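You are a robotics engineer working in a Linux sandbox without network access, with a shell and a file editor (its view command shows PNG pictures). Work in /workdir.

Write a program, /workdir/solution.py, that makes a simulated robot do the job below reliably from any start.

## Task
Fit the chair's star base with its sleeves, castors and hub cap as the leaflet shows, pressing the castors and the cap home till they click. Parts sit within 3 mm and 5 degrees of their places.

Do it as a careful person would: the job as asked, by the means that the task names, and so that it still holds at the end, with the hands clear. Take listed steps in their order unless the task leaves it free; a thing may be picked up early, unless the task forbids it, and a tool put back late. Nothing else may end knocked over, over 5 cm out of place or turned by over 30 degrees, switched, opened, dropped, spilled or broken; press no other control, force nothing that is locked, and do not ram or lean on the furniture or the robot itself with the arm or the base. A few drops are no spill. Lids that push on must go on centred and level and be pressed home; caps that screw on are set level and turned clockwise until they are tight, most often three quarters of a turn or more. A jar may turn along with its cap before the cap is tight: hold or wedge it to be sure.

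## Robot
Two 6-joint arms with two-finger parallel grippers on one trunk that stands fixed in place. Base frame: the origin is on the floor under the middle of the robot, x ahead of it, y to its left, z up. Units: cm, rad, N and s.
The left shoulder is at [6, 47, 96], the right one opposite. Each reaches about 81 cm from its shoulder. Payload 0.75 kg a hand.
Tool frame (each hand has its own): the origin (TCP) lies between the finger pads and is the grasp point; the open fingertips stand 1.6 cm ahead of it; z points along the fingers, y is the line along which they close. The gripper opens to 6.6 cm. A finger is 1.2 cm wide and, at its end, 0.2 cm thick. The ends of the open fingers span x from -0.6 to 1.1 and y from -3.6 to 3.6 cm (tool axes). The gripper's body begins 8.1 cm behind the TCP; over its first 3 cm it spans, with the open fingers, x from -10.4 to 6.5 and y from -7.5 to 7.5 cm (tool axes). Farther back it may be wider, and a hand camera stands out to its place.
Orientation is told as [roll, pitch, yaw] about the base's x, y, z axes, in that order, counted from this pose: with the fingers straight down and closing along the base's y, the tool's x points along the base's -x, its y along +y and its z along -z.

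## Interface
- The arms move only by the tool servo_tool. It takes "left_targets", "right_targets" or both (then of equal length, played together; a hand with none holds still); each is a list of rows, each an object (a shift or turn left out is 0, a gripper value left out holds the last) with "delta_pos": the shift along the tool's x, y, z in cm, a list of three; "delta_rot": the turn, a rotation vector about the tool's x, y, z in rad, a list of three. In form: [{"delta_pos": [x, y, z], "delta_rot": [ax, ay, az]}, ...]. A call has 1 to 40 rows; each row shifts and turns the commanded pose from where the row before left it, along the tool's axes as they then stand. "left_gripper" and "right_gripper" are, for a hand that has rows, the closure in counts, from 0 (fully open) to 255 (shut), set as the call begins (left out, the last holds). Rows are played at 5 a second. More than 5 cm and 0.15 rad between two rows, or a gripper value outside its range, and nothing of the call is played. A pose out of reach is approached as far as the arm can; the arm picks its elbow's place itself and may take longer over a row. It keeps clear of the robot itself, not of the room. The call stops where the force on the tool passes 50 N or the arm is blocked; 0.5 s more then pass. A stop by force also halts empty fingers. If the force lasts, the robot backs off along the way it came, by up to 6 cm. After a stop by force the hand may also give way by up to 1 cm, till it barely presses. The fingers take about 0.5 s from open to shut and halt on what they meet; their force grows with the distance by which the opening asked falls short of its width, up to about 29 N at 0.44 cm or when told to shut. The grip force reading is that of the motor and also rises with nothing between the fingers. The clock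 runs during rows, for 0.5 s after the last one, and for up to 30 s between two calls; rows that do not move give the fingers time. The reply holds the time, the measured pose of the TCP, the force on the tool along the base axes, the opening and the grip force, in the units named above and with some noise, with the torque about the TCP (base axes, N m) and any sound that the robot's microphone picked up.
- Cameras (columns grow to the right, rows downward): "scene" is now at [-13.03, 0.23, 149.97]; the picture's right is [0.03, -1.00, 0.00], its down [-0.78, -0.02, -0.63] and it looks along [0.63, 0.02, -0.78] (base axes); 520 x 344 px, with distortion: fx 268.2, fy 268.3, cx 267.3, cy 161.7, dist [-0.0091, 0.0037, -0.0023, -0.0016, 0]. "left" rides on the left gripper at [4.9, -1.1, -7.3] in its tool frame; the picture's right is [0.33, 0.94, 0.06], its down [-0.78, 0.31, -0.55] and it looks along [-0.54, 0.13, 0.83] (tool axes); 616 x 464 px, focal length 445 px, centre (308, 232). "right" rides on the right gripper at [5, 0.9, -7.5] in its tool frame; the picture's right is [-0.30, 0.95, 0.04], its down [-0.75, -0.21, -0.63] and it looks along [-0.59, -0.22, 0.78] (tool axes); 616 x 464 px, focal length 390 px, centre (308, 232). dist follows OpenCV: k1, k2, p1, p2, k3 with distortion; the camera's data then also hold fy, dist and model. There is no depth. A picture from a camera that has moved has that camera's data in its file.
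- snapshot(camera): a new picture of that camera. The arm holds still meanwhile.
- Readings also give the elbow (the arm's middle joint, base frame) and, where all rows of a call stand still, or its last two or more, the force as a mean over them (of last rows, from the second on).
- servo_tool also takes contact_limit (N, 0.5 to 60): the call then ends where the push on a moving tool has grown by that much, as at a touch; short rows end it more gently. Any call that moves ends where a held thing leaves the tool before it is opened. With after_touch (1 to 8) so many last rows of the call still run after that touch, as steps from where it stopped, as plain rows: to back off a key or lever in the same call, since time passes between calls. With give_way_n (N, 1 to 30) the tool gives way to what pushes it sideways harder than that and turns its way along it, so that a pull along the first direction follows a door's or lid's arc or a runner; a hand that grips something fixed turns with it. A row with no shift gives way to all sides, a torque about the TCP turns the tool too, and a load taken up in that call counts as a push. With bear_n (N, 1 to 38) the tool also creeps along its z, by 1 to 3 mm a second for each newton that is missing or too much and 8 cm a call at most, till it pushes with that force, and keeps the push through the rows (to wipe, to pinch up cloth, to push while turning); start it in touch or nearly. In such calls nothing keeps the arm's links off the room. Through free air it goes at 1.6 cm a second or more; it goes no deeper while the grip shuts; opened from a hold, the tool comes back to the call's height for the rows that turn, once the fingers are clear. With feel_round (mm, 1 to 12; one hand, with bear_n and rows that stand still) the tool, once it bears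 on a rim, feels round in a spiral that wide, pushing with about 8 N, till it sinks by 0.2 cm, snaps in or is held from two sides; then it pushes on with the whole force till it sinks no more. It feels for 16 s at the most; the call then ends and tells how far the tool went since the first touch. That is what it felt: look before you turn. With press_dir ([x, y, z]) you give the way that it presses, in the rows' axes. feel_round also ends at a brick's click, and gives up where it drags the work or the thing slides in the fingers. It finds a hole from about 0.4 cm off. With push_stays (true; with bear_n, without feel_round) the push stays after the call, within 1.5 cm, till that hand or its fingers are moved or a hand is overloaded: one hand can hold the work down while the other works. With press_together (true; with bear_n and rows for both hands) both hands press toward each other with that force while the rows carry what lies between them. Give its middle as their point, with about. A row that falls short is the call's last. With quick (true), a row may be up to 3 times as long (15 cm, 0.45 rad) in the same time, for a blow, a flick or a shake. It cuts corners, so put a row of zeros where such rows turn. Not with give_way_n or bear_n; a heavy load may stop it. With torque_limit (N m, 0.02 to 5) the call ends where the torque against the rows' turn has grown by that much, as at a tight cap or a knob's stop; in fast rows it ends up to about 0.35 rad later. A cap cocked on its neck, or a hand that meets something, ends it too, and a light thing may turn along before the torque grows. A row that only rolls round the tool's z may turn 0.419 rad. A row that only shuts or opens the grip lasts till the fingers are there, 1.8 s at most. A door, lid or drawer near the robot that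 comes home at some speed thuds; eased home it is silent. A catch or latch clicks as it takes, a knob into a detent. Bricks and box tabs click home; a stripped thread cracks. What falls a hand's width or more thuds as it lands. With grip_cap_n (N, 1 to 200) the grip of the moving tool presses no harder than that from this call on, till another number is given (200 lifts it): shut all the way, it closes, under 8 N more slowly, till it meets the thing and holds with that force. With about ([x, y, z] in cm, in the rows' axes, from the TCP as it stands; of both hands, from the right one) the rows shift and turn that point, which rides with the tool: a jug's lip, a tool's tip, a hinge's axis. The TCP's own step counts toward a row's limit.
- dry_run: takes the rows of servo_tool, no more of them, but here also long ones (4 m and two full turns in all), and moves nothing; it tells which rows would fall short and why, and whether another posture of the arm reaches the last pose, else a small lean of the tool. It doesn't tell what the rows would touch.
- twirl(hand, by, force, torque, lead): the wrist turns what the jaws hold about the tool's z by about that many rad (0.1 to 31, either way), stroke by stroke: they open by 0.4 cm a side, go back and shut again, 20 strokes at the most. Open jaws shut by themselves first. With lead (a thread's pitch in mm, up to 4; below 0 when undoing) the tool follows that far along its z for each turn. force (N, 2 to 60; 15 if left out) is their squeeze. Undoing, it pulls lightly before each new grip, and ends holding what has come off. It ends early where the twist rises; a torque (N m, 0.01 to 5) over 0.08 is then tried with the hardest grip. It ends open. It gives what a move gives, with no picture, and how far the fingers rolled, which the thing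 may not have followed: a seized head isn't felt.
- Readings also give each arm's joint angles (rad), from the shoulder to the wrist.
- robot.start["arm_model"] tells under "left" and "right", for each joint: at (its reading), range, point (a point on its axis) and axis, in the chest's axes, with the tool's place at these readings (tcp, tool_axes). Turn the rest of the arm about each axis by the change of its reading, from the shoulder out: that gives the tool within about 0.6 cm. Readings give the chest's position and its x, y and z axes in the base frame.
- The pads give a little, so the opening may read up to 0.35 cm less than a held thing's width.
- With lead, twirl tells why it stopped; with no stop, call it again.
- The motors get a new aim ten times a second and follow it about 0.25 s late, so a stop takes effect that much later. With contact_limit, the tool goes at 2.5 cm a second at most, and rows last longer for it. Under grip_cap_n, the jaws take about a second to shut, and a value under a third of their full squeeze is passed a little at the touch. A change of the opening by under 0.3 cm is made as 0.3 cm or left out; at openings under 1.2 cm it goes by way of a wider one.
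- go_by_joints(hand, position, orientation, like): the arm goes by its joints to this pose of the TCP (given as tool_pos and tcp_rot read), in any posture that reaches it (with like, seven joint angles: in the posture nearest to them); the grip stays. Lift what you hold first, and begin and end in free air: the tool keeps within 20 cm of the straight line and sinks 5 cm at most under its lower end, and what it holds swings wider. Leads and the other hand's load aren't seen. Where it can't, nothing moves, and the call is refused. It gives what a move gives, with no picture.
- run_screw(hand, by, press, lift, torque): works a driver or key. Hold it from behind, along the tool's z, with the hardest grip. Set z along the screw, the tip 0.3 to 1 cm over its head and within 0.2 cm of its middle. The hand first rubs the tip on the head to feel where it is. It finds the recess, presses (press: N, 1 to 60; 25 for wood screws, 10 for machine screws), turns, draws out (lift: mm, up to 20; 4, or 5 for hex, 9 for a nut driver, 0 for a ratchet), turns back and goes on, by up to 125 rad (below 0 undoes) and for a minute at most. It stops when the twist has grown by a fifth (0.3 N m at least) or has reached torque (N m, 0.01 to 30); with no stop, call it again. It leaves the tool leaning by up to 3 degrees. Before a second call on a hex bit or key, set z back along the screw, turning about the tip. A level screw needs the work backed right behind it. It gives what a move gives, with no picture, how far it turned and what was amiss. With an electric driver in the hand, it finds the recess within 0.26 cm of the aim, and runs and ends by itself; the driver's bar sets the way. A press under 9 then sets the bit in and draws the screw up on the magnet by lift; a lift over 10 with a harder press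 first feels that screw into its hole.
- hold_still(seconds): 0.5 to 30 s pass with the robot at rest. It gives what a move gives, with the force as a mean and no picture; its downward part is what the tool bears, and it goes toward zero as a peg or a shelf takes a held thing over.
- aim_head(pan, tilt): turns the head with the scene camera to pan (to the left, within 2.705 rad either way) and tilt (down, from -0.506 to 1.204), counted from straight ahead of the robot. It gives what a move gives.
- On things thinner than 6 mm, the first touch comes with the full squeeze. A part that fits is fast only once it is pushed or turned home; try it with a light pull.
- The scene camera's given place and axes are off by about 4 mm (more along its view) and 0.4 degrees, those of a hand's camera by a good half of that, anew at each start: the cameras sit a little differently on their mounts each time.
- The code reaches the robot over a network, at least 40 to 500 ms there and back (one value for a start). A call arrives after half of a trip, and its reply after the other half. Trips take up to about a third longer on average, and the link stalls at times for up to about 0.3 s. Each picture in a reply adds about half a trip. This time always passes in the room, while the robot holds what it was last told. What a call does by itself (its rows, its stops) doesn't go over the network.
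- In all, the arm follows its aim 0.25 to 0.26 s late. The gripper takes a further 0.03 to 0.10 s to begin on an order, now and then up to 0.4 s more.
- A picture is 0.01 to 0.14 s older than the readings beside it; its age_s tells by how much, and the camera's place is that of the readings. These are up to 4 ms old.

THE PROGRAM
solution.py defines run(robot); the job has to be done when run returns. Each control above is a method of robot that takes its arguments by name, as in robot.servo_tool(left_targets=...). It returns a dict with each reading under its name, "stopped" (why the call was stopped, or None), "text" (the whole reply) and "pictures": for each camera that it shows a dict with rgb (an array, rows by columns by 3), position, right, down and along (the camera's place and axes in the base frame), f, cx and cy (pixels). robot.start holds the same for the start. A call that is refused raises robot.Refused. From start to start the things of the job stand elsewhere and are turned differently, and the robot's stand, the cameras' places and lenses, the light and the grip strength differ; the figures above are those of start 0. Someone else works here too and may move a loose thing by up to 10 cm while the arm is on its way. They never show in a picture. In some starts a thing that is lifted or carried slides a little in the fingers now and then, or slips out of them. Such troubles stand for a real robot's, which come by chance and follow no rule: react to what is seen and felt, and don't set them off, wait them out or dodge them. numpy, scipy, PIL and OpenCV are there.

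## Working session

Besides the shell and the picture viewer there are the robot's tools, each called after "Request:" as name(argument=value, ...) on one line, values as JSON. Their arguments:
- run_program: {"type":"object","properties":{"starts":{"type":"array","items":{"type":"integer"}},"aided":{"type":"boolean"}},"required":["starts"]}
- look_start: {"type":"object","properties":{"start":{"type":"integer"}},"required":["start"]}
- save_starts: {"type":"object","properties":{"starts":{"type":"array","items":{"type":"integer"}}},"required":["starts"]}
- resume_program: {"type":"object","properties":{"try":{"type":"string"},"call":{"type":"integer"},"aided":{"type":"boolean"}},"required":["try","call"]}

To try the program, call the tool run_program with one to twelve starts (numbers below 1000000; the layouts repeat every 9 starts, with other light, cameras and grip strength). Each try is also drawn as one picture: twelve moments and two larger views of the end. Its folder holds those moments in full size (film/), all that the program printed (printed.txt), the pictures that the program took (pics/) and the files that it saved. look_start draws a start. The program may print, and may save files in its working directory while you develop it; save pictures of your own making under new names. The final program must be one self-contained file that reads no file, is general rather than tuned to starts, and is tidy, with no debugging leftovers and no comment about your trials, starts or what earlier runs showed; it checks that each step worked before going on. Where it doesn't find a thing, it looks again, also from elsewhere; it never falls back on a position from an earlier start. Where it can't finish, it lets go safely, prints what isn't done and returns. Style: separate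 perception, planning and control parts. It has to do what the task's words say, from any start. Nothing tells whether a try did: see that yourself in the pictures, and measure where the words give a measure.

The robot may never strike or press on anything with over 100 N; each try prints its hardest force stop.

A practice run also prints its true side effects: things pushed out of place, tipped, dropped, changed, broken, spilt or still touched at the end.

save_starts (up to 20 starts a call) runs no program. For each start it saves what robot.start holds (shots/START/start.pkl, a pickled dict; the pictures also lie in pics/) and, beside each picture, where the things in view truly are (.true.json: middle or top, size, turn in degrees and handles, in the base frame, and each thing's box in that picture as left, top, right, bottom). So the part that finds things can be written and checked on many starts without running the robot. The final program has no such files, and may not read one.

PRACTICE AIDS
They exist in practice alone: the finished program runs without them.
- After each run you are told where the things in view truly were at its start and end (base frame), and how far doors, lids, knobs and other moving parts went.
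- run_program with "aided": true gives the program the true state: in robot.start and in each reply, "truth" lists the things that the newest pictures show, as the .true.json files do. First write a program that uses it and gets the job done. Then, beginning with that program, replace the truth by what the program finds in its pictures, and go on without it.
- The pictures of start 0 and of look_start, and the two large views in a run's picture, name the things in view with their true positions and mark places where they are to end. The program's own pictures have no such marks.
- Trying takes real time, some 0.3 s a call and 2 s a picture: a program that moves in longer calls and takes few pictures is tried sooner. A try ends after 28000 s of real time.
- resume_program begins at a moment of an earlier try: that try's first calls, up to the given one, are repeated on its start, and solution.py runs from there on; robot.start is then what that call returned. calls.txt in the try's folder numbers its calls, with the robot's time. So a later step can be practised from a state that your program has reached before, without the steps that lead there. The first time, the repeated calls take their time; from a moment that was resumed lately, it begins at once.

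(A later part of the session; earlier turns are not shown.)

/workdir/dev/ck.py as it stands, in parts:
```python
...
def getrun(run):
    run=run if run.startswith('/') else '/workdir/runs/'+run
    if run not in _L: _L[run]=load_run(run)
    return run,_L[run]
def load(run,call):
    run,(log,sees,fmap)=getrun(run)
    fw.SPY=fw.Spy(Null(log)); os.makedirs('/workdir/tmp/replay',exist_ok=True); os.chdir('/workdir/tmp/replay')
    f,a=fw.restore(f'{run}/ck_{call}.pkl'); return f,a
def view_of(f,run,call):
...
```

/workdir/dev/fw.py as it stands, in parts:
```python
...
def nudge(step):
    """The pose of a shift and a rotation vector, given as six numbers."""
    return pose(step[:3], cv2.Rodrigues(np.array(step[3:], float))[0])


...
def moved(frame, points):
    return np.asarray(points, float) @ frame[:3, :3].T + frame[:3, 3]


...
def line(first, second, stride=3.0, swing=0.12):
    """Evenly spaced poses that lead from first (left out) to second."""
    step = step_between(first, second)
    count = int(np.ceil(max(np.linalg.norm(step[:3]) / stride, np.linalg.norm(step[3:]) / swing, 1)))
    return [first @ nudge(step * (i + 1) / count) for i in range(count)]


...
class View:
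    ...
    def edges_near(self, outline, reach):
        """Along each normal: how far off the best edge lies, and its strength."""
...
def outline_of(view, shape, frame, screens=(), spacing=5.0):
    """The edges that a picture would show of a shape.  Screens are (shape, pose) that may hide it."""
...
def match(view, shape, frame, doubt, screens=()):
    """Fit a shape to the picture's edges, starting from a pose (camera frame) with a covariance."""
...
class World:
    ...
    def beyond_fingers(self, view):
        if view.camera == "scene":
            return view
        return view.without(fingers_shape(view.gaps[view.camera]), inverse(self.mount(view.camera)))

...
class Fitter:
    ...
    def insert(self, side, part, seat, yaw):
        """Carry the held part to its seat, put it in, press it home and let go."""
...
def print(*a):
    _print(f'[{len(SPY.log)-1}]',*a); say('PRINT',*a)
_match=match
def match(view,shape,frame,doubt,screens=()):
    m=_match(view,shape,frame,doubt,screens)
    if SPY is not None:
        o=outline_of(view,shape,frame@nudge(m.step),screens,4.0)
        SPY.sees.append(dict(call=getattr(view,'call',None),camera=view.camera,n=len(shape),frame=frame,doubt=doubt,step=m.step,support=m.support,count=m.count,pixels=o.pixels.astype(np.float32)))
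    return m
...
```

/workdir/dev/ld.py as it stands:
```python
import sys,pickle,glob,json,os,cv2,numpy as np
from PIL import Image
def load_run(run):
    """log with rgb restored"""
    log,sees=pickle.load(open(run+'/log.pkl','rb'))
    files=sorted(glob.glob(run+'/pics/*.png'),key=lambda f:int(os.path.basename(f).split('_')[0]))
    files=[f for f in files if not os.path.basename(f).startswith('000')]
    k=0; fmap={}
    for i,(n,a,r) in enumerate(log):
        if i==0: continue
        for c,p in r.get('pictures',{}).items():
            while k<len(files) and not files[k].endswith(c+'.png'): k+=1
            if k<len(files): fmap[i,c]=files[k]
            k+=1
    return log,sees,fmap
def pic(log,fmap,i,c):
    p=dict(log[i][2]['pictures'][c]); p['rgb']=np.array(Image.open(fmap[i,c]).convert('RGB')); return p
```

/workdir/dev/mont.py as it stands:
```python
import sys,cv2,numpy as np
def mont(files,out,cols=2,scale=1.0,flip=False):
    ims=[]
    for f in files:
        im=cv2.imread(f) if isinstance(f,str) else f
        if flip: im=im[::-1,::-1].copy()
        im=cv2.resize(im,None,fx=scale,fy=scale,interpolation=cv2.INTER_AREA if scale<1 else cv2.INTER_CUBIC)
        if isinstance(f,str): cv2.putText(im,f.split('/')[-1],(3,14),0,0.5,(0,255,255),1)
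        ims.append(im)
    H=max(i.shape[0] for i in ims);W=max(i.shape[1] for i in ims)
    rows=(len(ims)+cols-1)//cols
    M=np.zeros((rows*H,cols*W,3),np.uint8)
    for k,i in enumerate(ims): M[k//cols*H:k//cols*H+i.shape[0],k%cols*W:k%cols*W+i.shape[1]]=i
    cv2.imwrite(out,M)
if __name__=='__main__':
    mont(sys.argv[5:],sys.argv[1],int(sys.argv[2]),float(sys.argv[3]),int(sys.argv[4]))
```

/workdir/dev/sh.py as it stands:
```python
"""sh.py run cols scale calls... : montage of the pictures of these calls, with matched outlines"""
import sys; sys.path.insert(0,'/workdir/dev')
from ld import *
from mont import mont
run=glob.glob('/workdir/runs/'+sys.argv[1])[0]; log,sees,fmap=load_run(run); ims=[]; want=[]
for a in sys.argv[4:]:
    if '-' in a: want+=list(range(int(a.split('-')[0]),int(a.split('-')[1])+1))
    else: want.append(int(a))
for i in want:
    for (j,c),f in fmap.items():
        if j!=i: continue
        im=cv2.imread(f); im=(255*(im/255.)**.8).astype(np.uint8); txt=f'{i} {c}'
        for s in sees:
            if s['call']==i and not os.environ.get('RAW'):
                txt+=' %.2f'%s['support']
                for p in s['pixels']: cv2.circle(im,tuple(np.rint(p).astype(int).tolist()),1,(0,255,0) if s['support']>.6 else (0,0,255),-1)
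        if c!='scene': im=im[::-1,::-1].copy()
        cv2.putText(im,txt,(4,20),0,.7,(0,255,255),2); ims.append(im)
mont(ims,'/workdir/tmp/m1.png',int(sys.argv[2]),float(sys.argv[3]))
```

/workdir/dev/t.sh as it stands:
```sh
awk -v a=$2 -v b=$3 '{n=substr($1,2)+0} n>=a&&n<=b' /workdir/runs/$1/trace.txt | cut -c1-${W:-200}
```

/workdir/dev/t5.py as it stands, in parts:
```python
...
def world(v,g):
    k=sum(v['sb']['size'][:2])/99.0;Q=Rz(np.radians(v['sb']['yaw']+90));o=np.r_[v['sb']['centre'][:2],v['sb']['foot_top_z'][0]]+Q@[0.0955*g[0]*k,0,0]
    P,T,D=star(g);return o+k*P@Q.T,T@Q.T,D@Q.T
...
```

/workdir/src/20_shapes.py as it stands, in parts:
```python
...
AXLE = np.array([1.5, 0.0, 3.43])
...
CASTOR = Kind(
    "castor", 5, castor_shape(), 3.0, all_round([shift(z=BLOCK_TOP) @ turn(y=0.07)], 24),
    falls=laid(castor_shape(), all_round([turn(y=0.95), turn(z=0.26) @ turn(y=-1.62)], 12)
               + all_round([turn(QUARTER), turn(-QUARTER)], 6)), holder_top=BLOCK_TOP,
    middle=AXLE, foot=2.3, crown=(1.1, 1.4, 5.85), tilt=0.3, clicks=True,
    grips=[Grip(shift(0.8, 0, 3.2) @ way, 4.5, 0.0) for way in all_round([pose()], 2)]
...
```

View /workdir/tmp/m1.png

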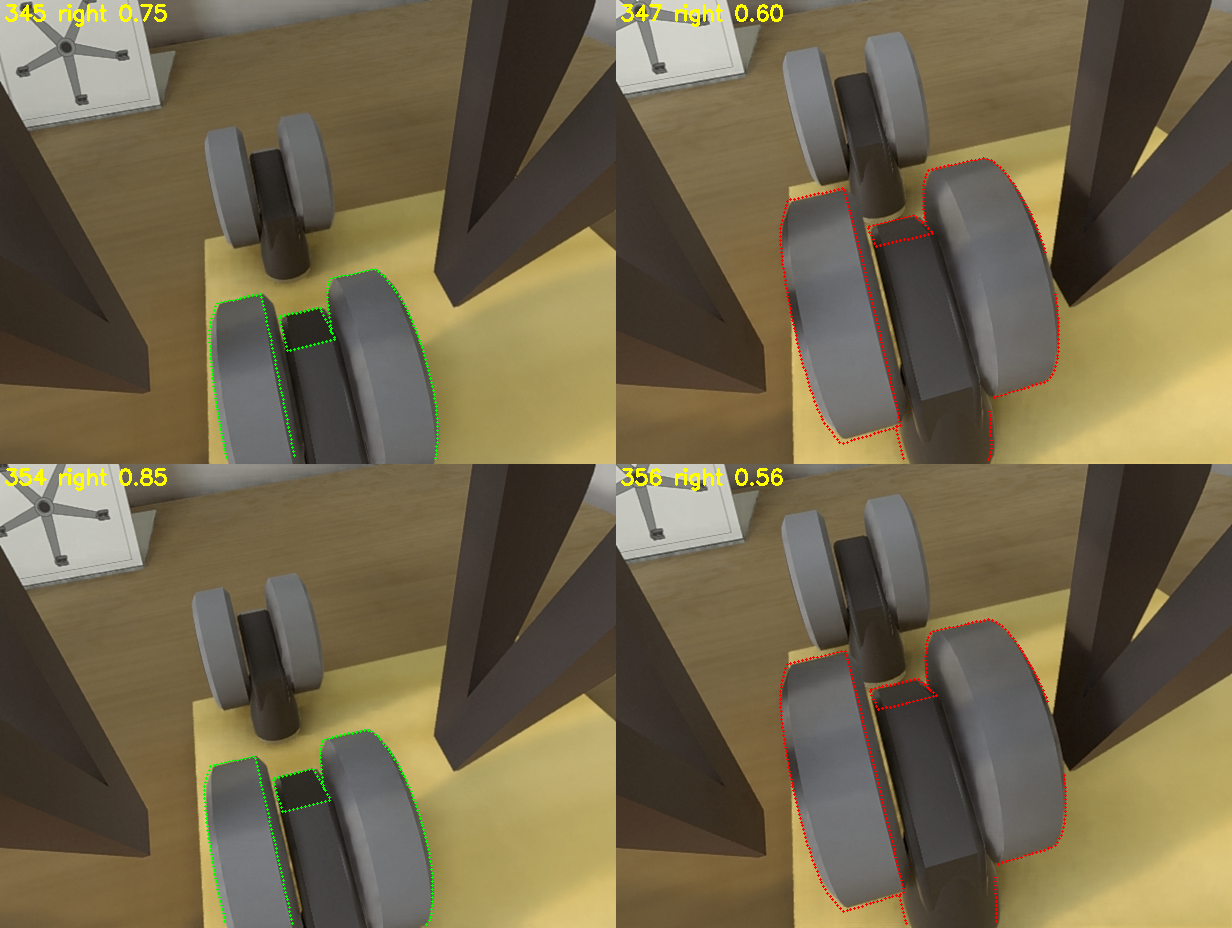

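```bash
cd /workdir && cat dev/ck.py dev/replay.py dev/debug.py dev/ed.py; ls runs/021_start118 | tr '\n' ' '
```

```text
"""load a checkpoint offline with the views of a run"""
import sys; sys.path.insert(0,'/workdir/dev')
from ld import *
import fw
from fw import *
_L={}
class Null:
    def __init__(s,log): s.start=log[0][2]
    class Refused(Exception): pass
def getrun(run):
    run=run if run.startswith('/') else '/workdir/runs/'+run
    if run not in _L: _L[run]=load_run(run)
    return run,_L[run]
def load(run,call):
    run,(log,sees,fmap)=getrun(run)
    fw.SPY=fw.Spy(Null(log)); os.makedirs('/workdir/tmp/replay',exist_ok=True); os.chdir('/workdir/tmp/replay')
    f,a=fw.restore(f'{run}/ck_{call}.pkl'); return f,a
def view_of(f,run,call):
    run,(log,sees,fmap)=getrun(run)
    cam=list(log[call][2]['pictures'])[0]; p=pic(log,fmap,call,cam)
    k=call
    while 'left_tool_pos' not in log[k][2]: k-=1
    for arm in f.rig.arms.values(): arm.read(log[k][2])
    if cam in SIDES:
        arm=f.rig.arms[cam]; arm.q=arm.linkage.solve(camera_pose(p)@inverse(f.world.mounts[cam]))
    v=View(cam,p,f.rig.joints(),{s:a.gap for s,a in f.rig.arms.items()}); v.raw=p['rgb']; v.truth=log[call][2].get('truth'); return v
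def ortho(w,v,z,x0,x1,y0,y1,ppc=20):
    xs=x1-np.arange(int((x1-x0)*ppc))/ppc; ys=y1-np.arange(int((y1-y0)*ppc))/ppc
    P=np.dstack([*np.meshgrid(xs,ys,indexing='ij'),np.full((len(xs),len(ys)),w.table+z)])
    return cv2.remap(v.raw,v.project(moved(inverse(w.camera(v)),P)).astype(np.float32),None,cv2.INTER_CUBIC)[...,::-1].copy()
"""replay.py run : run dev/fw.py offline on the logged replies of a run (writes checkpoints into tmp/replay)"""
import sys,os; sys.path.insert(0,'/workdir/dev')
from ld import *
import fw
run=glob.glob('/workdir/runs/'+sys.argv[1])[0]; log,sees,fmap=load_run(run)
class Fake:
    start=log[0][2]; i=0
    class Refused(Exception): pass
    def __getattr__(s,name):
        def f(**k):
            s.i+=1; n,a,r=log[s.i]; assert n==name,(s.i,n,name); r=dict(r)
            if name=='snapshot': r['pictures']={c:pic(log,fmap,s.i,c) for c in r['pictures']}
            return r
        return f
os.makedirs('/workdir/tmp/replay',exist_ok=True); os.chdir('/workdir/tmp/replay'); fw.run(Fake())

# ---- development wrapper
import pickle, time, traceback
np.set_printoptions(suppress=True, precision=2, linewidth=200)
class Spy:
    def __init__(s, robot): s.r=robot; s.start=robot.start; s.Refused=robot.Refused; s.log=[('start',{},robot.start)]; s.last=robot.start; s.truth=robot.start.get('truth'); s.sees=[]; s.moves=[]
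    def __getattr__(s, name):
        def f(**k):
            r=getattr(s.r,name)(**k)
            small=dict(r); small['pictures']={c:{**p,'rgb':None} for c,p in r.get('pictures',{}).items()}
            s.log.append((name,k,small)); s.truth=r.get('truth')
            if 't' in r: s.last=r
            return r
        return f
SPY=None
KNOWN=('t:','_tool_pos','_tcp_rot','_wrist_force','_ft_torque','_finger_gap','_grasp_force','_joint angles','_elbow','joints allow','chest ','head pan','_mean force','stops so far')
def extra(r): return [l for l in r['text'].split('\n') if not (l.startswith('t:') or any(k in l.split(':')[0] for k in KNOWN[1:]))]
def say(*a):
    with open('trace.txt','a') as h: _print(f'[{len(SPY.log)-1} {SPY.last["t"]:.0f}s]',*a,file=h)
import builtins; _print=builtins.print
def print(*a):
    _print(f'[{len(SPY.log)-1}]',*a); say('PRINT',*a)
_match=match
def match(view,shape,frame,doubt,screens=()):
    m=_match(view,shape,frame,doubt,screens)
    if SPY is not None:
        o=outline_of(view,shape,frame@nudge(m.step),screens,4.0)
        SPY.sees.append(dict(call=getattr(view,'call',None),camera=view.camera,n=len(shape),frame=frame,doubt=doubt,step=m.step,support=m.support,count=m.count,pixels=o.pixels.astype(np.float32)))
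    return m
_vinit=View.__init__
def _v(s,*a):
    _vinit(s,*a); s.call=len(SPY.log)-1 if SPY else None
View.__init__=_v
def spied(robot,body):
    global SPY
    SPY=Spy(robot)
    try: body(SPY)
    except Exception: print(traceback.format_exc()[-1500:])
    finally: pickle.dump((SPY.log,SPY.sees),open('log.pkl','wb')); np.save('moves.npy',np.array(SPY.moves))
def sub(f,a,b):
    s=open(f).read(); assert a in s,(f,a); open(f,'w').write(s.replace(a,b))
def between(f,a,b,new):
    s=open(f).read(); i=s.index(a); j=s.index(b,i) if b else len(s); open(f,'w').write(s[:i]+new+s[j:])
G,H,V,B,P,C,L,J=['/workdir/src/'+n+'.py' for n in('10_geometry','20_shapes','30_vision','35_belief','50_planning','60_control','70_scout','80_job')]
calls.txt ck_101.pkl ck_119.pkl ck_127.pkl ck_141.pkl ck_159.pkl ck_167.pkl ck_181.pkl ck_189.pkl ck_204.pkl ck_212.pkl ck_232.pkl ck_250.pkl ck_260.pkl ck_278.pkl ck_296.pkl ck_304.pkl ck_323.pkl ck_341.pkl ck_367.pkl ck_385.pkl ck_39.pkl ck_393.pkl ck_414.pkl ck_425.pkl ck_47.pkl ck_61.pkl ck_79.pkl ck_87.pkl film film.png log.pkl moves.npy pics printed.txt solution.py trace.txt 
```

```bash
cd /workdir && cat > tmp/a1.py <<'E'
import sys; sys.path.insert(0,'/workdir/dev')
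from ck import *
from mont import mont
ims=[]
for run,ck,calls in (('021_start118',341,(347,356)),('021_start122',None,None)):
    r,(log,sees,fmap)=getrun(run)
    if calls is None:
        calls=[s['call'] for s in sees if s.get('kind')=='castor' and s['count']>250 and s['support']<0.63]; ck=sorted(int(f.split('_')[-1][:-4]) for f in glob.glob(r+'/ck_*'))[-1]
    f,a=load(run,ck)
    for c in calls:
        s=[s for s in sees if s['call']==c and s.get('kind')=='castor'][0]
        v=view_of(f,run,c); fr=s['frame']@nudge(s['step'])
        o=outline_of(f.world.beyond_fingers(v),CASTOR.shape,fr,(),4.0); off,st=v.edges_near(o,5.0)
        fw._print(run,c,s['support'],'z',moved(fr,AXLE)[2],'median off',np.median(off),'weak',(st<1.5).mean(),'sd',np.sqrt(np.diag(s['doubt'])))
        for k in (1,3):
            m=fw._match(f.world.beyond_fingers(v),CASTOR.shape,fr,s['doubt']+k*np.diag([.1,.1,.1,.02,.02,.02])**2); fw._print('   wider',m.support,m.step[:3],np.degrees(m.step[3:]))
        im=cv2.resize(v.raw[...,::-1],None,fx=2,fy=2,interpolation=cv2.INTER_CUBIC)
        for p,n,d,t in zip(o.pixels,o.normals,off,st):
            p=2*p+.5; cv2.line(im,tuple(np.rint(p).astype(int).tolist()),tuple(np.rint(p+8*d*n).astype(int).tolist()),(0,255,0) if t>1.5 else (0,0,255),1)
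        ims.append(im[::-1,::-1][250:,250:1000].copy())
mont(ims,'/workdir/tmp/m1.png',3,0.8)
E
python3 tmp/a1.py
```

```text
021_start118 347 0.5973154362416108 z 9.714456369536965 median off -0.44233253970742226 weak 0.02912621359223301 sd [0.15 0.15 0.06 0.   0.01 0.02]
   wider 0.7735191637630662 [ 0.   -0.08 -0.01] [-1.24  0.46 -1.57]
   wider 0.7517482517482518 [-0.01 -0.08  0.  ] [-1.25  0.67 -1.72]
021_start118 356 0.5596026490066225 z 9.525650240238912 median off -0.5689693242311478 weak 0.035830618892508145 sd [0.15 0.15 0.07 0.   0.01 0.02]
   wider 0.7979094076655052 [ 0.01 -0.08 -0.02] [-1.15  0.53 -1.41]
   wider 0.7700348432055749 [ 0.01 -0.07 -0.02] [-1.16  0.58 -1.43]
021_start122 214 0.6053511705685619 z 9.310275958007672 median off 0.04956302046775818 weak 0.011869436201780416 sd [0.16 0.16 0.06 0.   0.01 0.02]
   wider 0.6843853820598007 [-0.   -0.05 -0.01] [-0.78  0.24 -0.64]
   wider 0.6993464052287581 [ 0.02 -0.06 -0.02] [-1.12  0.35 -2.  ]
021_start122 257 0.5775075987841946 z 10.703515695891758 median off 1.0201110914349556 weak 0.007905138339920948 sd [0.17 0.16 0.08 0.01 0.01 0.02]
   wider 0.7401315789473685 [-0.03 -0.09  0.13] [-0.81 -1.81 -2.05]
   wider 0.8398692810457516 [-0.04  0.01  0.15] [ 0.57 -1.99 -0.45]
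021_start122 351 0.6235294117647059 z 10.534100504576434 median off 0.48301810258999467 weak 0.07777777777777778 sd [0.36 0.39 0.35 0.05 0.05 0.05]
   wider 0.6445182724252492 [ 0.    0.01 -0.  ] [0.1  0.   0.02]
   wider 0.6324503311258278 [ 0.01  0.   -0.  ] [ 0.06 -0.04 -0.02]
021_start122 353 0.4262295081967213 z 7.710376973485541 median off 0.12842487543821335 weak 0.25815217391304346 sd [0.08 0.16 0.14 0.02 0.01 0.01]
   wider 0.770764119601329 [ 0.06 -0.26 -0.01] [-1.31 -0.1   3.63]
   wider 0.7674418604651163 [ 0.04 -0.27 -0.01] [-1.33  0.13  3.68]
```

View /workdir/tmp/m1.png

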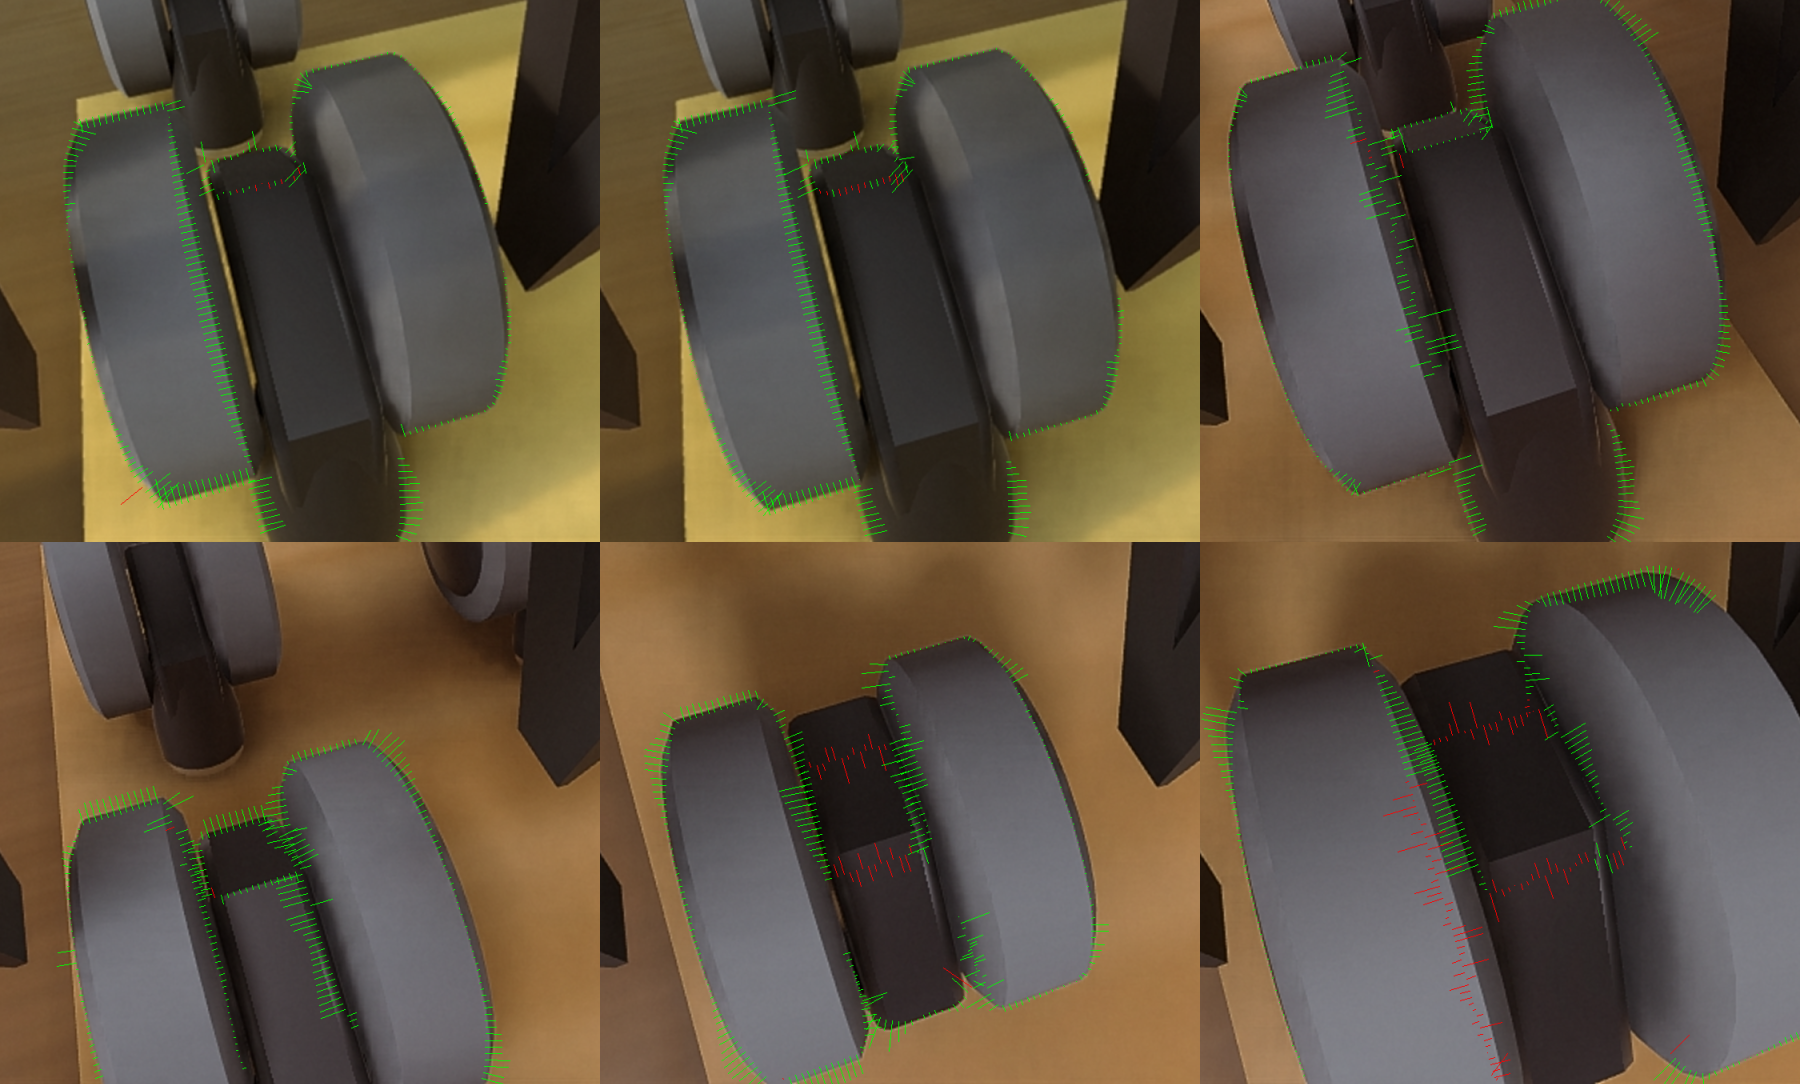

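```bash
cd /workdir && grep -E 'COLLAR|PRINT' runs/021_start122/trace.txt | cut -c1-200; bash dev/t.sh 021_start122 346 362 | grep -v 'see base\|see block'| cut -c1-190
```

```text
[27 62s] COLLAR turned by 180 up [-0.39 -0.    0.92]
[27 62s] COLLAR turned by 180 up [-0.35 -0.    0.94]
[29 72s] COLLAR turned by 9 up [ 0.22 -0.    0.98]
[29 72s] COLLAR turned by 180 up [ 0.13 -0.01  0.99]
[31 86s] COLLAR turned by 129 up [ 0.74 -0.01 -0.68]
[260 550s] COLLAR turned by 180 up [ 0.11 -0.03  0.99]
[262 569s] PRINT castor of leg 4: the part is not where it was; trying again
[349 764s] COLLAR turned by 180 up [ 0.91 -0.03  0.41]
[356 777s] PRINT castor of leg 2: the part is not where it was; trying again
[445 956s] PRINT All parts are fitted.
[346 753s] MISS [ 0.21 -0.04] -0.6
[347 758s]    left 17 to [ 28.   42.  101.6] err [-0.16 -0.04  0.2 ] rot 0.6  F [-0. -0. -3.] gap 6.59
[347 758s] GRASP castor [ 45.22 -38.9   79.21] up [ 0.75 -0.01 -0.66] cost 1.70 hold tilt 95 hand lean -37 facing -1 width 4.5 STOPOVER [ 55.2  -23.12  75.33] up [-0.41  0.7   0.58]
[347 758s] GRASP castor [ 45.22 -38.9   79.21] up [ 0.75 -0.01 -0.66] cost 1.70 hold tilt 95 hand lean -37 facing -1 width 4.5 STOPOVER [ 55.2  -23.12  75.33] up [-0.41  0.7   0.58]
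[348 764s]    right 16 to [ 44.8 -37.4  88.9] err [ 0.14 -0.02  0.07] rot 0.3  F [-7. -1. -0.] gap 6.59
[349 764s]    see castor table right ok 0.64 255 step [-0.15 -0.14 -0.44] [ 0.9 -0.  -0.4] at [ 43.43 -39.02  82.88] yaw 177.5 up [ 0.75 -0.02 -0.66]
[349 764s] COLLAR turned by 180 up [ 0.91 -0.03  0.41]
[349 764s] GRASP castor [ 45.02 -39.02  79.44] up [ 0.91 -0.03  0.41] cost 0.60 hold tilt 34 hand lean -31 facing -2 width 4.5 seat yaw 55
[350 768s]    right 10 to [ 46.1 -39.1  82.7] err [ 0.11 -0.17 -0.3 ] rot 0.3  F [1. 0. 2.] gap 6.59
[351 768s]    see castor table right ok 0.62 340 step [0.33 0.32 0.02] [ 1.8 -0.3 -4.6] at [ 42.36 -39.23  76.94] yaw 168.6 up [ 0.91 -0.    0.4 ]
[352 771s]    right 4 to [ 46.  -39.2  79.7] err [ 0.36  0.07 -0.12] rot 0.6  F [-5. -1.  2.] gap 6.59
[353 771s]    see castor table right NO 0.43 305 step [ 0.05 -0.01  0.08] [-0.2  0.1  0.1] at [ 42.36 -39.23  76.94] yaw 168.6 up [ 0.91 -0.    0.4 ]
[354 773s]    right 5 to [ 46.3 -39.1  82.6] err [ 0.13  0.05 -0.02] rot 0.1  F [-0.  0. -3.] gap 6.59
[354 773s] GLANCE right ['castor'] [ 44.92 -39.11  79.73] 0.0 True
[355 777s]    right 12 to [ 29.  -38.4  95.6] err [-0.04 -0.02 -0.01] rot 0.2  F [4. 2. 1.] gap 6.59
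[356 777s]    see castor table right ok 0.97 162 step [ 0.01 -0.    0.04] [ 0.   0.  -0.3] at [ 53.04 -39.24  76.64] yaw 1.3 
[356 777s]    see castor table right ok 0.93 197 step [0.1  0.2  0.04] [1.8 0.4 0.3] at [ 42.97 -38.88  76.7 ] yaw 0.3 
[356 777s]    see castor table right ok 0.94 197 step [-0.  0.  0.] [0. 0. 0.] at [ 42.96 -38.88  76.7 ] yaw 0.3 
[356 777s] PRINT castor of leg 2: the part is not where it was; trying again
[356 777s] GRASP castor [ 44.75 -38.98  80.05] up [ 0.08 -0.03  1.  ] cost 0.09 hold tilt 17 hand lean 13 facing 0 width 4.5 seat yaw 35
[356 777s] GRASP castor [ 44.75 -38.98  80.05] up [ 0.08 -0.03  1.  ] cost 0.09 hold tilt 17 hand lean 13 facing 0 width 4.5 seat yaw 35
[357 794s]    right 7 to [ 37.1 -37.5  86. ] err [ 0.05 -0.04  0.04] rot 0.4  F [0. 1. 2.] gap 6.59
[358 794s]    see castor table right ok 0.79 294 step [ 0.12 -0.09 -0.11] [0.5 0.8 1.9] at [ 43.1  -38.98  76.62] yaw 2.2 
[358 794s] GRASP castor [ 44.93 -39.04  79.94] up [ 0.09 -0.03  1.  ] cost 0.09 hold tilt 17 hand lean 12 facing 2 width 4.5 seat yaw 35
[359 799s]    right 11 to [ 44.4 -39.1  84.3] err [ 0.08 -0.14 -0.04] rot 0.3  F [-5. -1.  0.] gap 6.59
[360 799s]    see castor table right ok 0.78 331 step [-0.08  0.05  0.04] [-0.6 -0.  -2.6] at [ 43.02 -38.9   76.65] yaw -0.4 
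[361 802s]    right 5 to [ 44.4 -39.   81. ] err [ 0.06 -0.13 -0.1 ] rot 0.2  F [0. 0. 2.] gap 6.59
[362 802s]    see castor table right ok 0.77 303 step [-0.05 -0.04  0.03] [-1.1  0.4 -1.5] at [ 42.99 -38.91  76.69] yaw -1.9 
```

```bash
cd /workdir && grep -E 'COLLAR|PRINT|!!' runs/021_start105/trace.txt | cut -c1-200; bash dev/t.sh 021_start105 340 380 | grep -v 'see base\|see block'| cut -c1-200
```

```text
[29 82s] COLLAR turned by 180 up [ 0.64  0.   -0.77]
[223 528s]   !! servo_tool  heard: snap
[266 629s]   !! servo_tool  heard: snap
[307 727s]   !! servo_tool  heard: snap
[340 807s]   !! servo_tool stopped in row 5 (right hand): the held thing left the tool; the commanded pose is now the measured one stopped in row 5 (right hand): the held thing left the tool; the comm
[349 842s] PRINT castor of leg 2: the part slipped out of the fingers; trying again
[354 867s] PRINT castor of leg 2: the part is not where it was; trying again
[362 901s]   !! servo_tool stopped in row 8 (right hand): the held thing left the tool; the commanded pose is now the measured one stopped in row 8 (right hand): the held thing left the tool; the comm
[366 908s] COLLAR turned by 180 up [-0.6  0.8 -0.1]
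[366 908s] PRINT castor of leg 2: the part slipped out of the fingers; trying again
[366 908s] PRINT Stopped: the right hand cannot get at a castor.
[371 936s] PRINT Not done: castor of leg 1, castor of leg 2, hub cap
[340 807s]   !! servo_tool stopped in row 5 (right hand): the held thing left the tool; the commanded pose is now the measured one stopped in row 5 (right hand): the held thing left the tool; the comm
[340 807s]    right 15 to [ 41.7 -27.8  91.6] err [ 11.39 -21.14   1.88] rot 29.0  F [3. 0. 1.] gap 0.0
[341 810s]    right 5 to [ 53.1 -48.9  96.5] err [ 0.01 -0.08  0.98] rot 1.1  F [ 0. -0. -3.] gap 0.0
[343 815s]    right 12 to [ 41.7 -27.8  91.6] err [ 0.09 -0.23  0.11] rot 0.1  F [1. 0. 2.] gap 0.0
[345 818s]    right 5 to [ 41.8 -28.   94.7] err [ 0.07 -0.02  0.02] rot 0.2  F [ 0.  0. -4.] gap 6.61
[345 818s] GLANCE right ['castor'] [ 41.83 -27.97  91.73] 0.0 True
[346 821s]    right 7 to [ 28.4 -30.9  96.3] err [0.07 0.22 0.02] rot 0.6  F [ 4.  2. -0.] gap 6.61
[347 821s] GLANCE right ['castor'] [ 46.89 -38.48  84.29] 0.0 True
[348 842s]    right 5 to [ 33.2 -37.5  96.3] err [-0.16 -0.07  0.14] rot 0.3  F [-4. -1. -1.] gap 6.61
[349 842s]    see castor table right ok 0.99 80 step [ 0.11  0.08 -0.01] [ 0.  -0.1  0.4] at [ 66.93 -39.42  76.05] yaw -0.1 up [-0. -1. -0.]
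[349 842s]    see castor table right ok 0.99 80 step [-0.04  0.01  0.01] [ 0.1  0.4 -0. ] at [ 66.89 -39.42  76.06] yaw 0.3 up [ 0. -1. -0.]
[349 842s] PRINT castor of leg 2: the part slipped out of the fingers; trying again
[349 842s] GRASP castor [ 63.86 -38.54  79.61] up [ 0.65 -0.02 -0.76] cost 2.59 hold tilt 146 hand lean 7 facing 1 width 4.5 STOPOVER [ 31.72 -13.06  74.88] up [ 0.26 -0.97 -0.05]
[349 842s] GRASP castor [ 68.46 -42.96  76.07] up [ 0. -1. -0.] cost inf hold tilt 6 hand lean 0 facing 105 width 4.5 seat yaw 33
[349 842s] GRASP castor [ 63.86 -38.54  79.61] up [ 0.65 -0.02 -0.76] cost 2.59 hold tilt 146 hand lean 7 facing 1 width 4.5 STOPOVER [ 31.72 -13.06  74.88] up [ 0.26 -0.97 -0.05]
[350 861s]    right 12 to [ 58.2 -37.2  86.4] err [ 0.1  -0.19  0.07] rot 0.3  F [0. 0. 2.] gap 6.61
[351 861s]    see castor table right NO 0.36 236 step [-0.36 -0.18  0.08] [ 1.3  1.3 -1.8] at [ 60.37 -38.53  81.28] yaw 2.1 up [ 0.65 -0.02 -0.76]
[352 865s]    right 5 to [ 58.3 -37.4  89.5] err [-0.03  0.01  0.1 ] rot 0.2  F [-0.  0. -3.] gap 6.61
[352 865s] GLANCE right ['castor'] [ 63.86 -38.54  79.61] 0.0 True
[353 867s]    right 6 to [ 50.2 -36.8  96.3] err [ 0.03 -0.03  0.02] rot 0.3  F [ 4.  1. -1.] gap 6.61
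[354 867s]    see castor table right ok 0.84 161 step [-0.61  0.29 -0.07] [ 0.1  1.1 -1. ] at [ 66.29 -39.38  76.38] yaw 1.4 up [ 0.02 -1.   -0.  ]
[354 867s]    see castor table right ok 0.91 230 step [-0.2  -0.27 -0.02] [-3.1  3.1  4.7] at [ 60.8  -38.23  76.78] yaw 19.6 
[354 867s]    see castor table right ok 0.91 231 step [-0.01  0.   -0.01] [-0. -0. -0.] at [ 60.79 -38.23  76.77] yaw 19.6 
[354 867s] PRINT castor of leg 2: the part is not where it was; trying again
[354 867s] GRASP castor [ 62.6  -37.41  80.09] up [0.1  0.09 0.99] cost 0.11 hold tilt 17 hand lean 10 facing 20 width 4.5 seat yaw 33
[354 867s] GRASP castor [ 62.6  -37.41  80.09] up [0.1  0.09 0.99] cost 0.11 hold tilt 17 hand lean 10 facing 20 width 4.5 seat yaw 33
[355 887s]    right 7 to [ 56.4 -38.   86.5] err [0.16 0.08 0.08] rot 0.2  F [1. 0. 2.] gap 6.61
[356 887s]    see castor table right ok 0.91 301 step [ 0.09 -0.19  0.08] [-0.4 -0.6 -0.4] at [ 60.89 -38.35  76.78] yaw 19.2 
[356 887s] GRASP castor [ 62.68 -37.54  80.11] up [0.09 0.09 0.99] cost 0.12 hold tilt 17 hand lean 10 facing 20 width 4.5 seat yaw 33
[357 892s]    right 9 to [ 62.2 -37.6  84.5] err [ 0.02 -0.1   0.18] rot 0.2  F [-9. -2. -0.] gap 6.61
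[358 892s]    see castor table right ok 0.86 305 step [ 0.14 -0.01  0.07] [-0.2  0.1 -0.1] at [ 61.02 -38.3   76.8 ] yaw 19.1 
[359 895s]    right 5 to [ 62.4 -37.6  81.2] err [-0.04 -0.12  0.05] rot 0.2  F [1. 0. 2.] gap 6.61
[360 895s]    see castor table right ok 0.89 292 step [ 0.05 -0.05 -0.05] [-0.2  0.8 -0.2] at [ 61.1  -38.32  76.77] yaw 18.9 
[362 901s]   !! servo_tool stopped in row 8 (right hand): the held thing left the tool; the commanded pose is now the measured one stopped in row 8 (right hand): the held thing left the tool; the comm
[362 901s]    right 6 to [ 62.3 -37.7  85.2] err [ 0.02  0.01 -0.19] rot 0.2  F [-0.  0. -4.] gap 0.0
[364 905s]    right 5 to [ 62.3 -37.7  88. ] err [ 0.03 -0.02  0.07] rot 0.2  F [-0.  0. -3.] gap 6.61
[364 905s] GLANCE right ['castor'] [ 62.28 -37.69  85.02] 0.0 True
[365 908s]    right 8 to [ 48.6 -36.2  96.3] err [ 0.16 -0.15 -0.03] rot 0.2  F [ 7.  2. -0.] gap 6.61
[366 908s]    see castor table right ok 0.87 176 step [-0.21 -0.5   0.29] [-8.1  0.6 -0. ] at [ 69.7  -32.17  74.63] yaw -43.3 up [ 0.6  -0.8  -0.04]
[366 908s] COLLAR turned by 180 up [-0.6  0.8 -0.1]
[366 908s]    see castor table right ok 0.87 188 step [-0.01  0.    0.03] [-0.1  0.  -0. ] at [ 74.06 -37.99  74.85] yaw 123.3 up [-0.6  0.8 -0.1]
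[366 908s] PRINT castor of leg 2: the part slipped out of the fingers; trying again
[366 908s] GRASP castor [ 67.91 -42.91  76.34] up [ 0.03 -1.   -0.  ] cost inf hold tilt 6 hand lean -1 facing -104 width 4.5 seat yaw 33
[366 908s] GRASP castor [ 71.86 -35.03  76.03] up [-0.6  0.8 -0.1] cost inf hold tilt 6 hand lean 78 facing -53 width 4.5 seat yaw 33
[366 908s] GRASP castor [ 67.91 -42.91  76.34] up [ 0.03 -1.   -0.  ] cost inf hold tilt 6 hand lean -1 facing -104 width 4.5 seat yaw 33
[366 908s] PRINT Stopped: the right hand cannot get at a castor.
[367 927s]    left 5 to [ 28.2  42.  104.7] err [-0.05  0.05 -0.5 ] rot 0.8  F [ 1.  0. -3.] gap 6.61
[369 930s]    right 5 to [ 48.7 -36.3  99.1] err [-0.06 -0.01  0.18] rot 0.2  F [-0.  0. -3.] gap 6.61
[370 933s]    left 3 to [ 28.   42.  101.7] err [0.28 0.05 0.35] rot 0.5  F [ 0. -0.  2.] gap 6.61
[371 936s]    right 10 to [ 28.  -42.  101.7] err [0.18 0.07 0.16] rot 0.5  F [5. 2. 1.] gap 6.61
[371 936s] PRINT Not done: castor of leg 1, castor of leg 2, hub cap
[371 936s] cpu {'sightings': 65, 'see': 32, 'glance': 88, 'find_collar': 9, 'grasp': 5, 'make_sure': 3, 'insert': 12, 'fit': 22, 'drag_base': 6, 'turn_base': 13}
```

```bash
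cd /workdir && for d in runs/01[2-8]_* runs/02*; do [ -f $d/trace.txt ] && echo "$(basename $d) calls $(tail -1 $d/trace.txt | cut -d' ' -f1) slips: $(grep 'left the tool' $d/trace.txt | cut -d' ' -f1 | tr '\n' ' ') | $(grep PRINT $d/trace.txt | sed 's/.*PRINT//; s/; trying again//; s/ of leg .//; s/the part //' | cut -c1-40 | tr '\n' ';')"; done
```

```text
018_start102 calls [425 slips:  |  All parts are fitted.;
018_start105 calls [239 slips:  |  sleeve: is not where it was; sleeve: is not where it was; Stopped: no loose sleeve can be found.; Not done: sleeve, castor of leg 1, cast;
018_start108 calls [416 slips:  |  All parts are fitted.;
018_start109 calls [426 slips:  |  All parts are fitted.;
018_start110 calls [446 slips:  |  sleeve: is not where it was; All parts are fitted.;
018_start111 calls [433 slips:  |  castor: the fingers missed the part; All parts are fitted.;
018_start112 calls [409 slips:  |  All parts are fitted.;
018_start113 calls [425 slips:  |  All parts are fitted.;
018_start114 calls [427 slips:  |  All parts are fitted.;
018_start115 calls [437 slips:  |  sleeve: is not where it was; sleeve: is not where it was; castor: is not where it was; All parts are fitted.;
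018_start116 calls [426 slips:  |  hub cap: is not where it was; All parts are fitted.;
018_start117 calls [454 slips: [393  |  castor: the fingers missed the part; castor: slipped out of the fingers; Stopped: no loose castor can be found.; Not done: castor, hub cap;
020_start118 calls [320 slips:  |  sleeve: is not where it was; sleeve: is not where it was; sleeve: is not where it was; Stopped: no loose sleeve can be found.; Not done: sleeve, castor of leg 1, cast;
020_start119 calls [417 slips:  |  All parts are fitted.;
020_start120 calls [434 slips:  |  sleeve: is not where it was; All parts are fitted.;
020_start121 calls [433 slips:  |  All parts are fitted.;
020_start122 calls [263 slips:  |  sleeve: is not where it was; sleeve: is not where it was; Stopped: no loose sleeve can be found.; Not done: sleeve, castor of leg 1, cast;
020_start123 calls [419 slips:  |  All parts are fitted.;
020_start28 calls [421 slips:  |  All parts are fitted.;
020_start9 calls [420 slips:  |  All parts are fitted.;
021_start105 calls [371 slips: [340 [362  |  castor: slipped out of the fingers; castor: is not where it was; castor: slipped out of the fingers; Stopped: the right hand cannot get at a; Not done: castor, castor of leg 2, hub ;
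021_start118 calls [460 slips:  |  castor: is not where it was; castor: is not where it was; All parts are fitted.;
021_start122 calls [445 slips:  |  castor: is not where it was; castor: is not where it was; All parts are fitted.;
```

```bash
cd /workdir && cat > tmp/a2.py <<'E'
import sys; sys.path.insert(0,'/workdir/dev')
from ld import *
np.set_printoptions(suppress=True,precision=2,linewidth=200)
for run,rng in (('021_start105',list(range(334,342))+list(range(359,364))),('018_start117',range(384,395))):
    log,sees,fmap=load_run('/workdir/runs/'+run)
    for i in rng:
        n,a,r=log[i]
        if 'right_finger_gap' in r: print(run,i,n,r['t'],r['right_tool_pos'],r['right_finger_gap'],r['right_grasp_force'],r['right_wrist_force'],r.get('heard'),str(r['stopped'])[:60])
import re
for d in sorted(glob.glob('/workdir/runs/018*')+glob.glob('/workdir/runs/02*')):
    out=[]
    for l in open(d+'/trace.txt'):
        m=re.match(r'\[(\d+) .*see (\w+) hand \w+ (ok|NO) \S+ \d+ step \[(.*?)\] \[(.*?)\]',l)
        if m:
            s=np.array(m[4].split(),float); r=np.array(m[5].split(),float)
            if np.linalg.norm(s)>0.4 or m[3]=='NO': out.append(f'{m[1]}{m[2][:3]}{"NO" if m[3]=="NO" else ""}{s}{np.linalg.norm(r):.0f}')
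    print(os.path.basename(d),*out[:6])
E
python3 tmp/a2.py | cut -c1-230
```

```text
021_start105 335 servo_tool 798.4 [54.38, -48.5, 81.32] 6.61 0.2 [0.8, 0.0, 2.8] None None
021_start105 337 servo_tool 801.3 [54.38, -48.48, 81.31] 4.62 31.1 [-2.2, 0.3, 3.7] None None
021_start105 338 servo_tool 803.9 [54.11, -48.46, 85.25] 4.62 31.2 [0.1, -0.3, -4.9] None None
021_start105 340 servo_tool 807.3 [54.21, -48.58, 93.47] 0.0 24.3 [2.8, 0.1, 1.1] None stopped in row 5 (right hand): the held thing left the tool;
021_start105 341 servo_tool 809.7 [54.24, -48.7, 97.47] 0.0 24.2 [1.0, 0.2, -2.8] None None
021_start105 359 servo_tool 894.8 [63.48, -36.91, 81.3] 6.61 0.1 [0.4, 0.3, 1.5] None None
021_start105 361 servo_tool 897.8 [63.45, -36.91, 81.23] 4.62 31.0 [-3.6, -1.1, 1.9] None None
021_start105 362 servo_tool 900.8 [63.48, -36.94, 85.05] 0.0 23.7 [-0.3, 0.5, -0.2] None stopped in row 8 (right hand): the held thing left the tool;
021_start105 363 go_by_joints 902.2 [63.43, -36.95, 85.05] 0.0 24.2 [-3.6, -1.4, -0.4] None None
018_start117 384 servo_tool 814.2 [50.17, -16.13, 86.87] 6.47 0.0 [7.3, 4.2, -0.9] None None
018_start117 386 servo_tool 818.6 [59.29, -22.72, 84.54] 6.47 0.0 [1.8, 0.4, 1.2] None None
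018_start117 388 servo_tool 822.5 [66.18, -24.08, 84.76] 6.47 0.1 [-8.8, -4.0, 0.4] None None
018_start117 390 servo_tool 825.5 [66.1, -24.07, 81.52] 6.47 0.1 [1.9, 1.1, 2.5] None None
018_start117 392 servo_tool 828.0 [66.12, -24.1, 81.51] 4.48 33.2 [-0.6, -0.3, 6.0] None None
018_start117 393 servo_tool 830.7 [66.18, -24.03, 85.48] 0.0 25.6 [-2.7, -1.7, -0.8] None stopped in row 8 (right hand): the held thing left the tool;
018_start117 394 go_by_joints 831.8 [66.17, -24.03, 85.48] 0.0 25.5 [-0.9, -0.4, -1.2] None None
018_start102
018_start105
018_start108
018_start109
018_start110
018_start111
018_start112
018_start113
018_start114
018_start115
018_start116
018_start117
020_start118
020_start119
020_start120
020_start121
020_start122
020_start123
020_start28
020_start9
021_start105
021_start118 263casNO[ 0.08 -0.03 -0.06]2
021_start122
```

```bash
cd /workdir && RAW=1 python3 dev/sh.py '021_start105' 3 1 349 354 366; tail -30 runs/021_start105/printed.txt | cut -c1-200; ls runs/021_start105/film
```

```text
[349] castor of leg 2: the part slipped out of the fingers; trying again
[354] castor of leg 2: the part is not where it was; trying again
[366] castor of leg 2: the part slipped out of the fingers; trying again
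[366] Stopped: the right hand cannot get at a castor.
[371] Not done: castor of leg 1, castor of leg 2, hub cap
00_0s.png
01_41s.png
02_82s.png
03_130s.png
04_166s.png
05_238s.png
06_302s.png
07_418s.png
08_518s.png
09_716s.png
10_842s.png
11_936s.png
```

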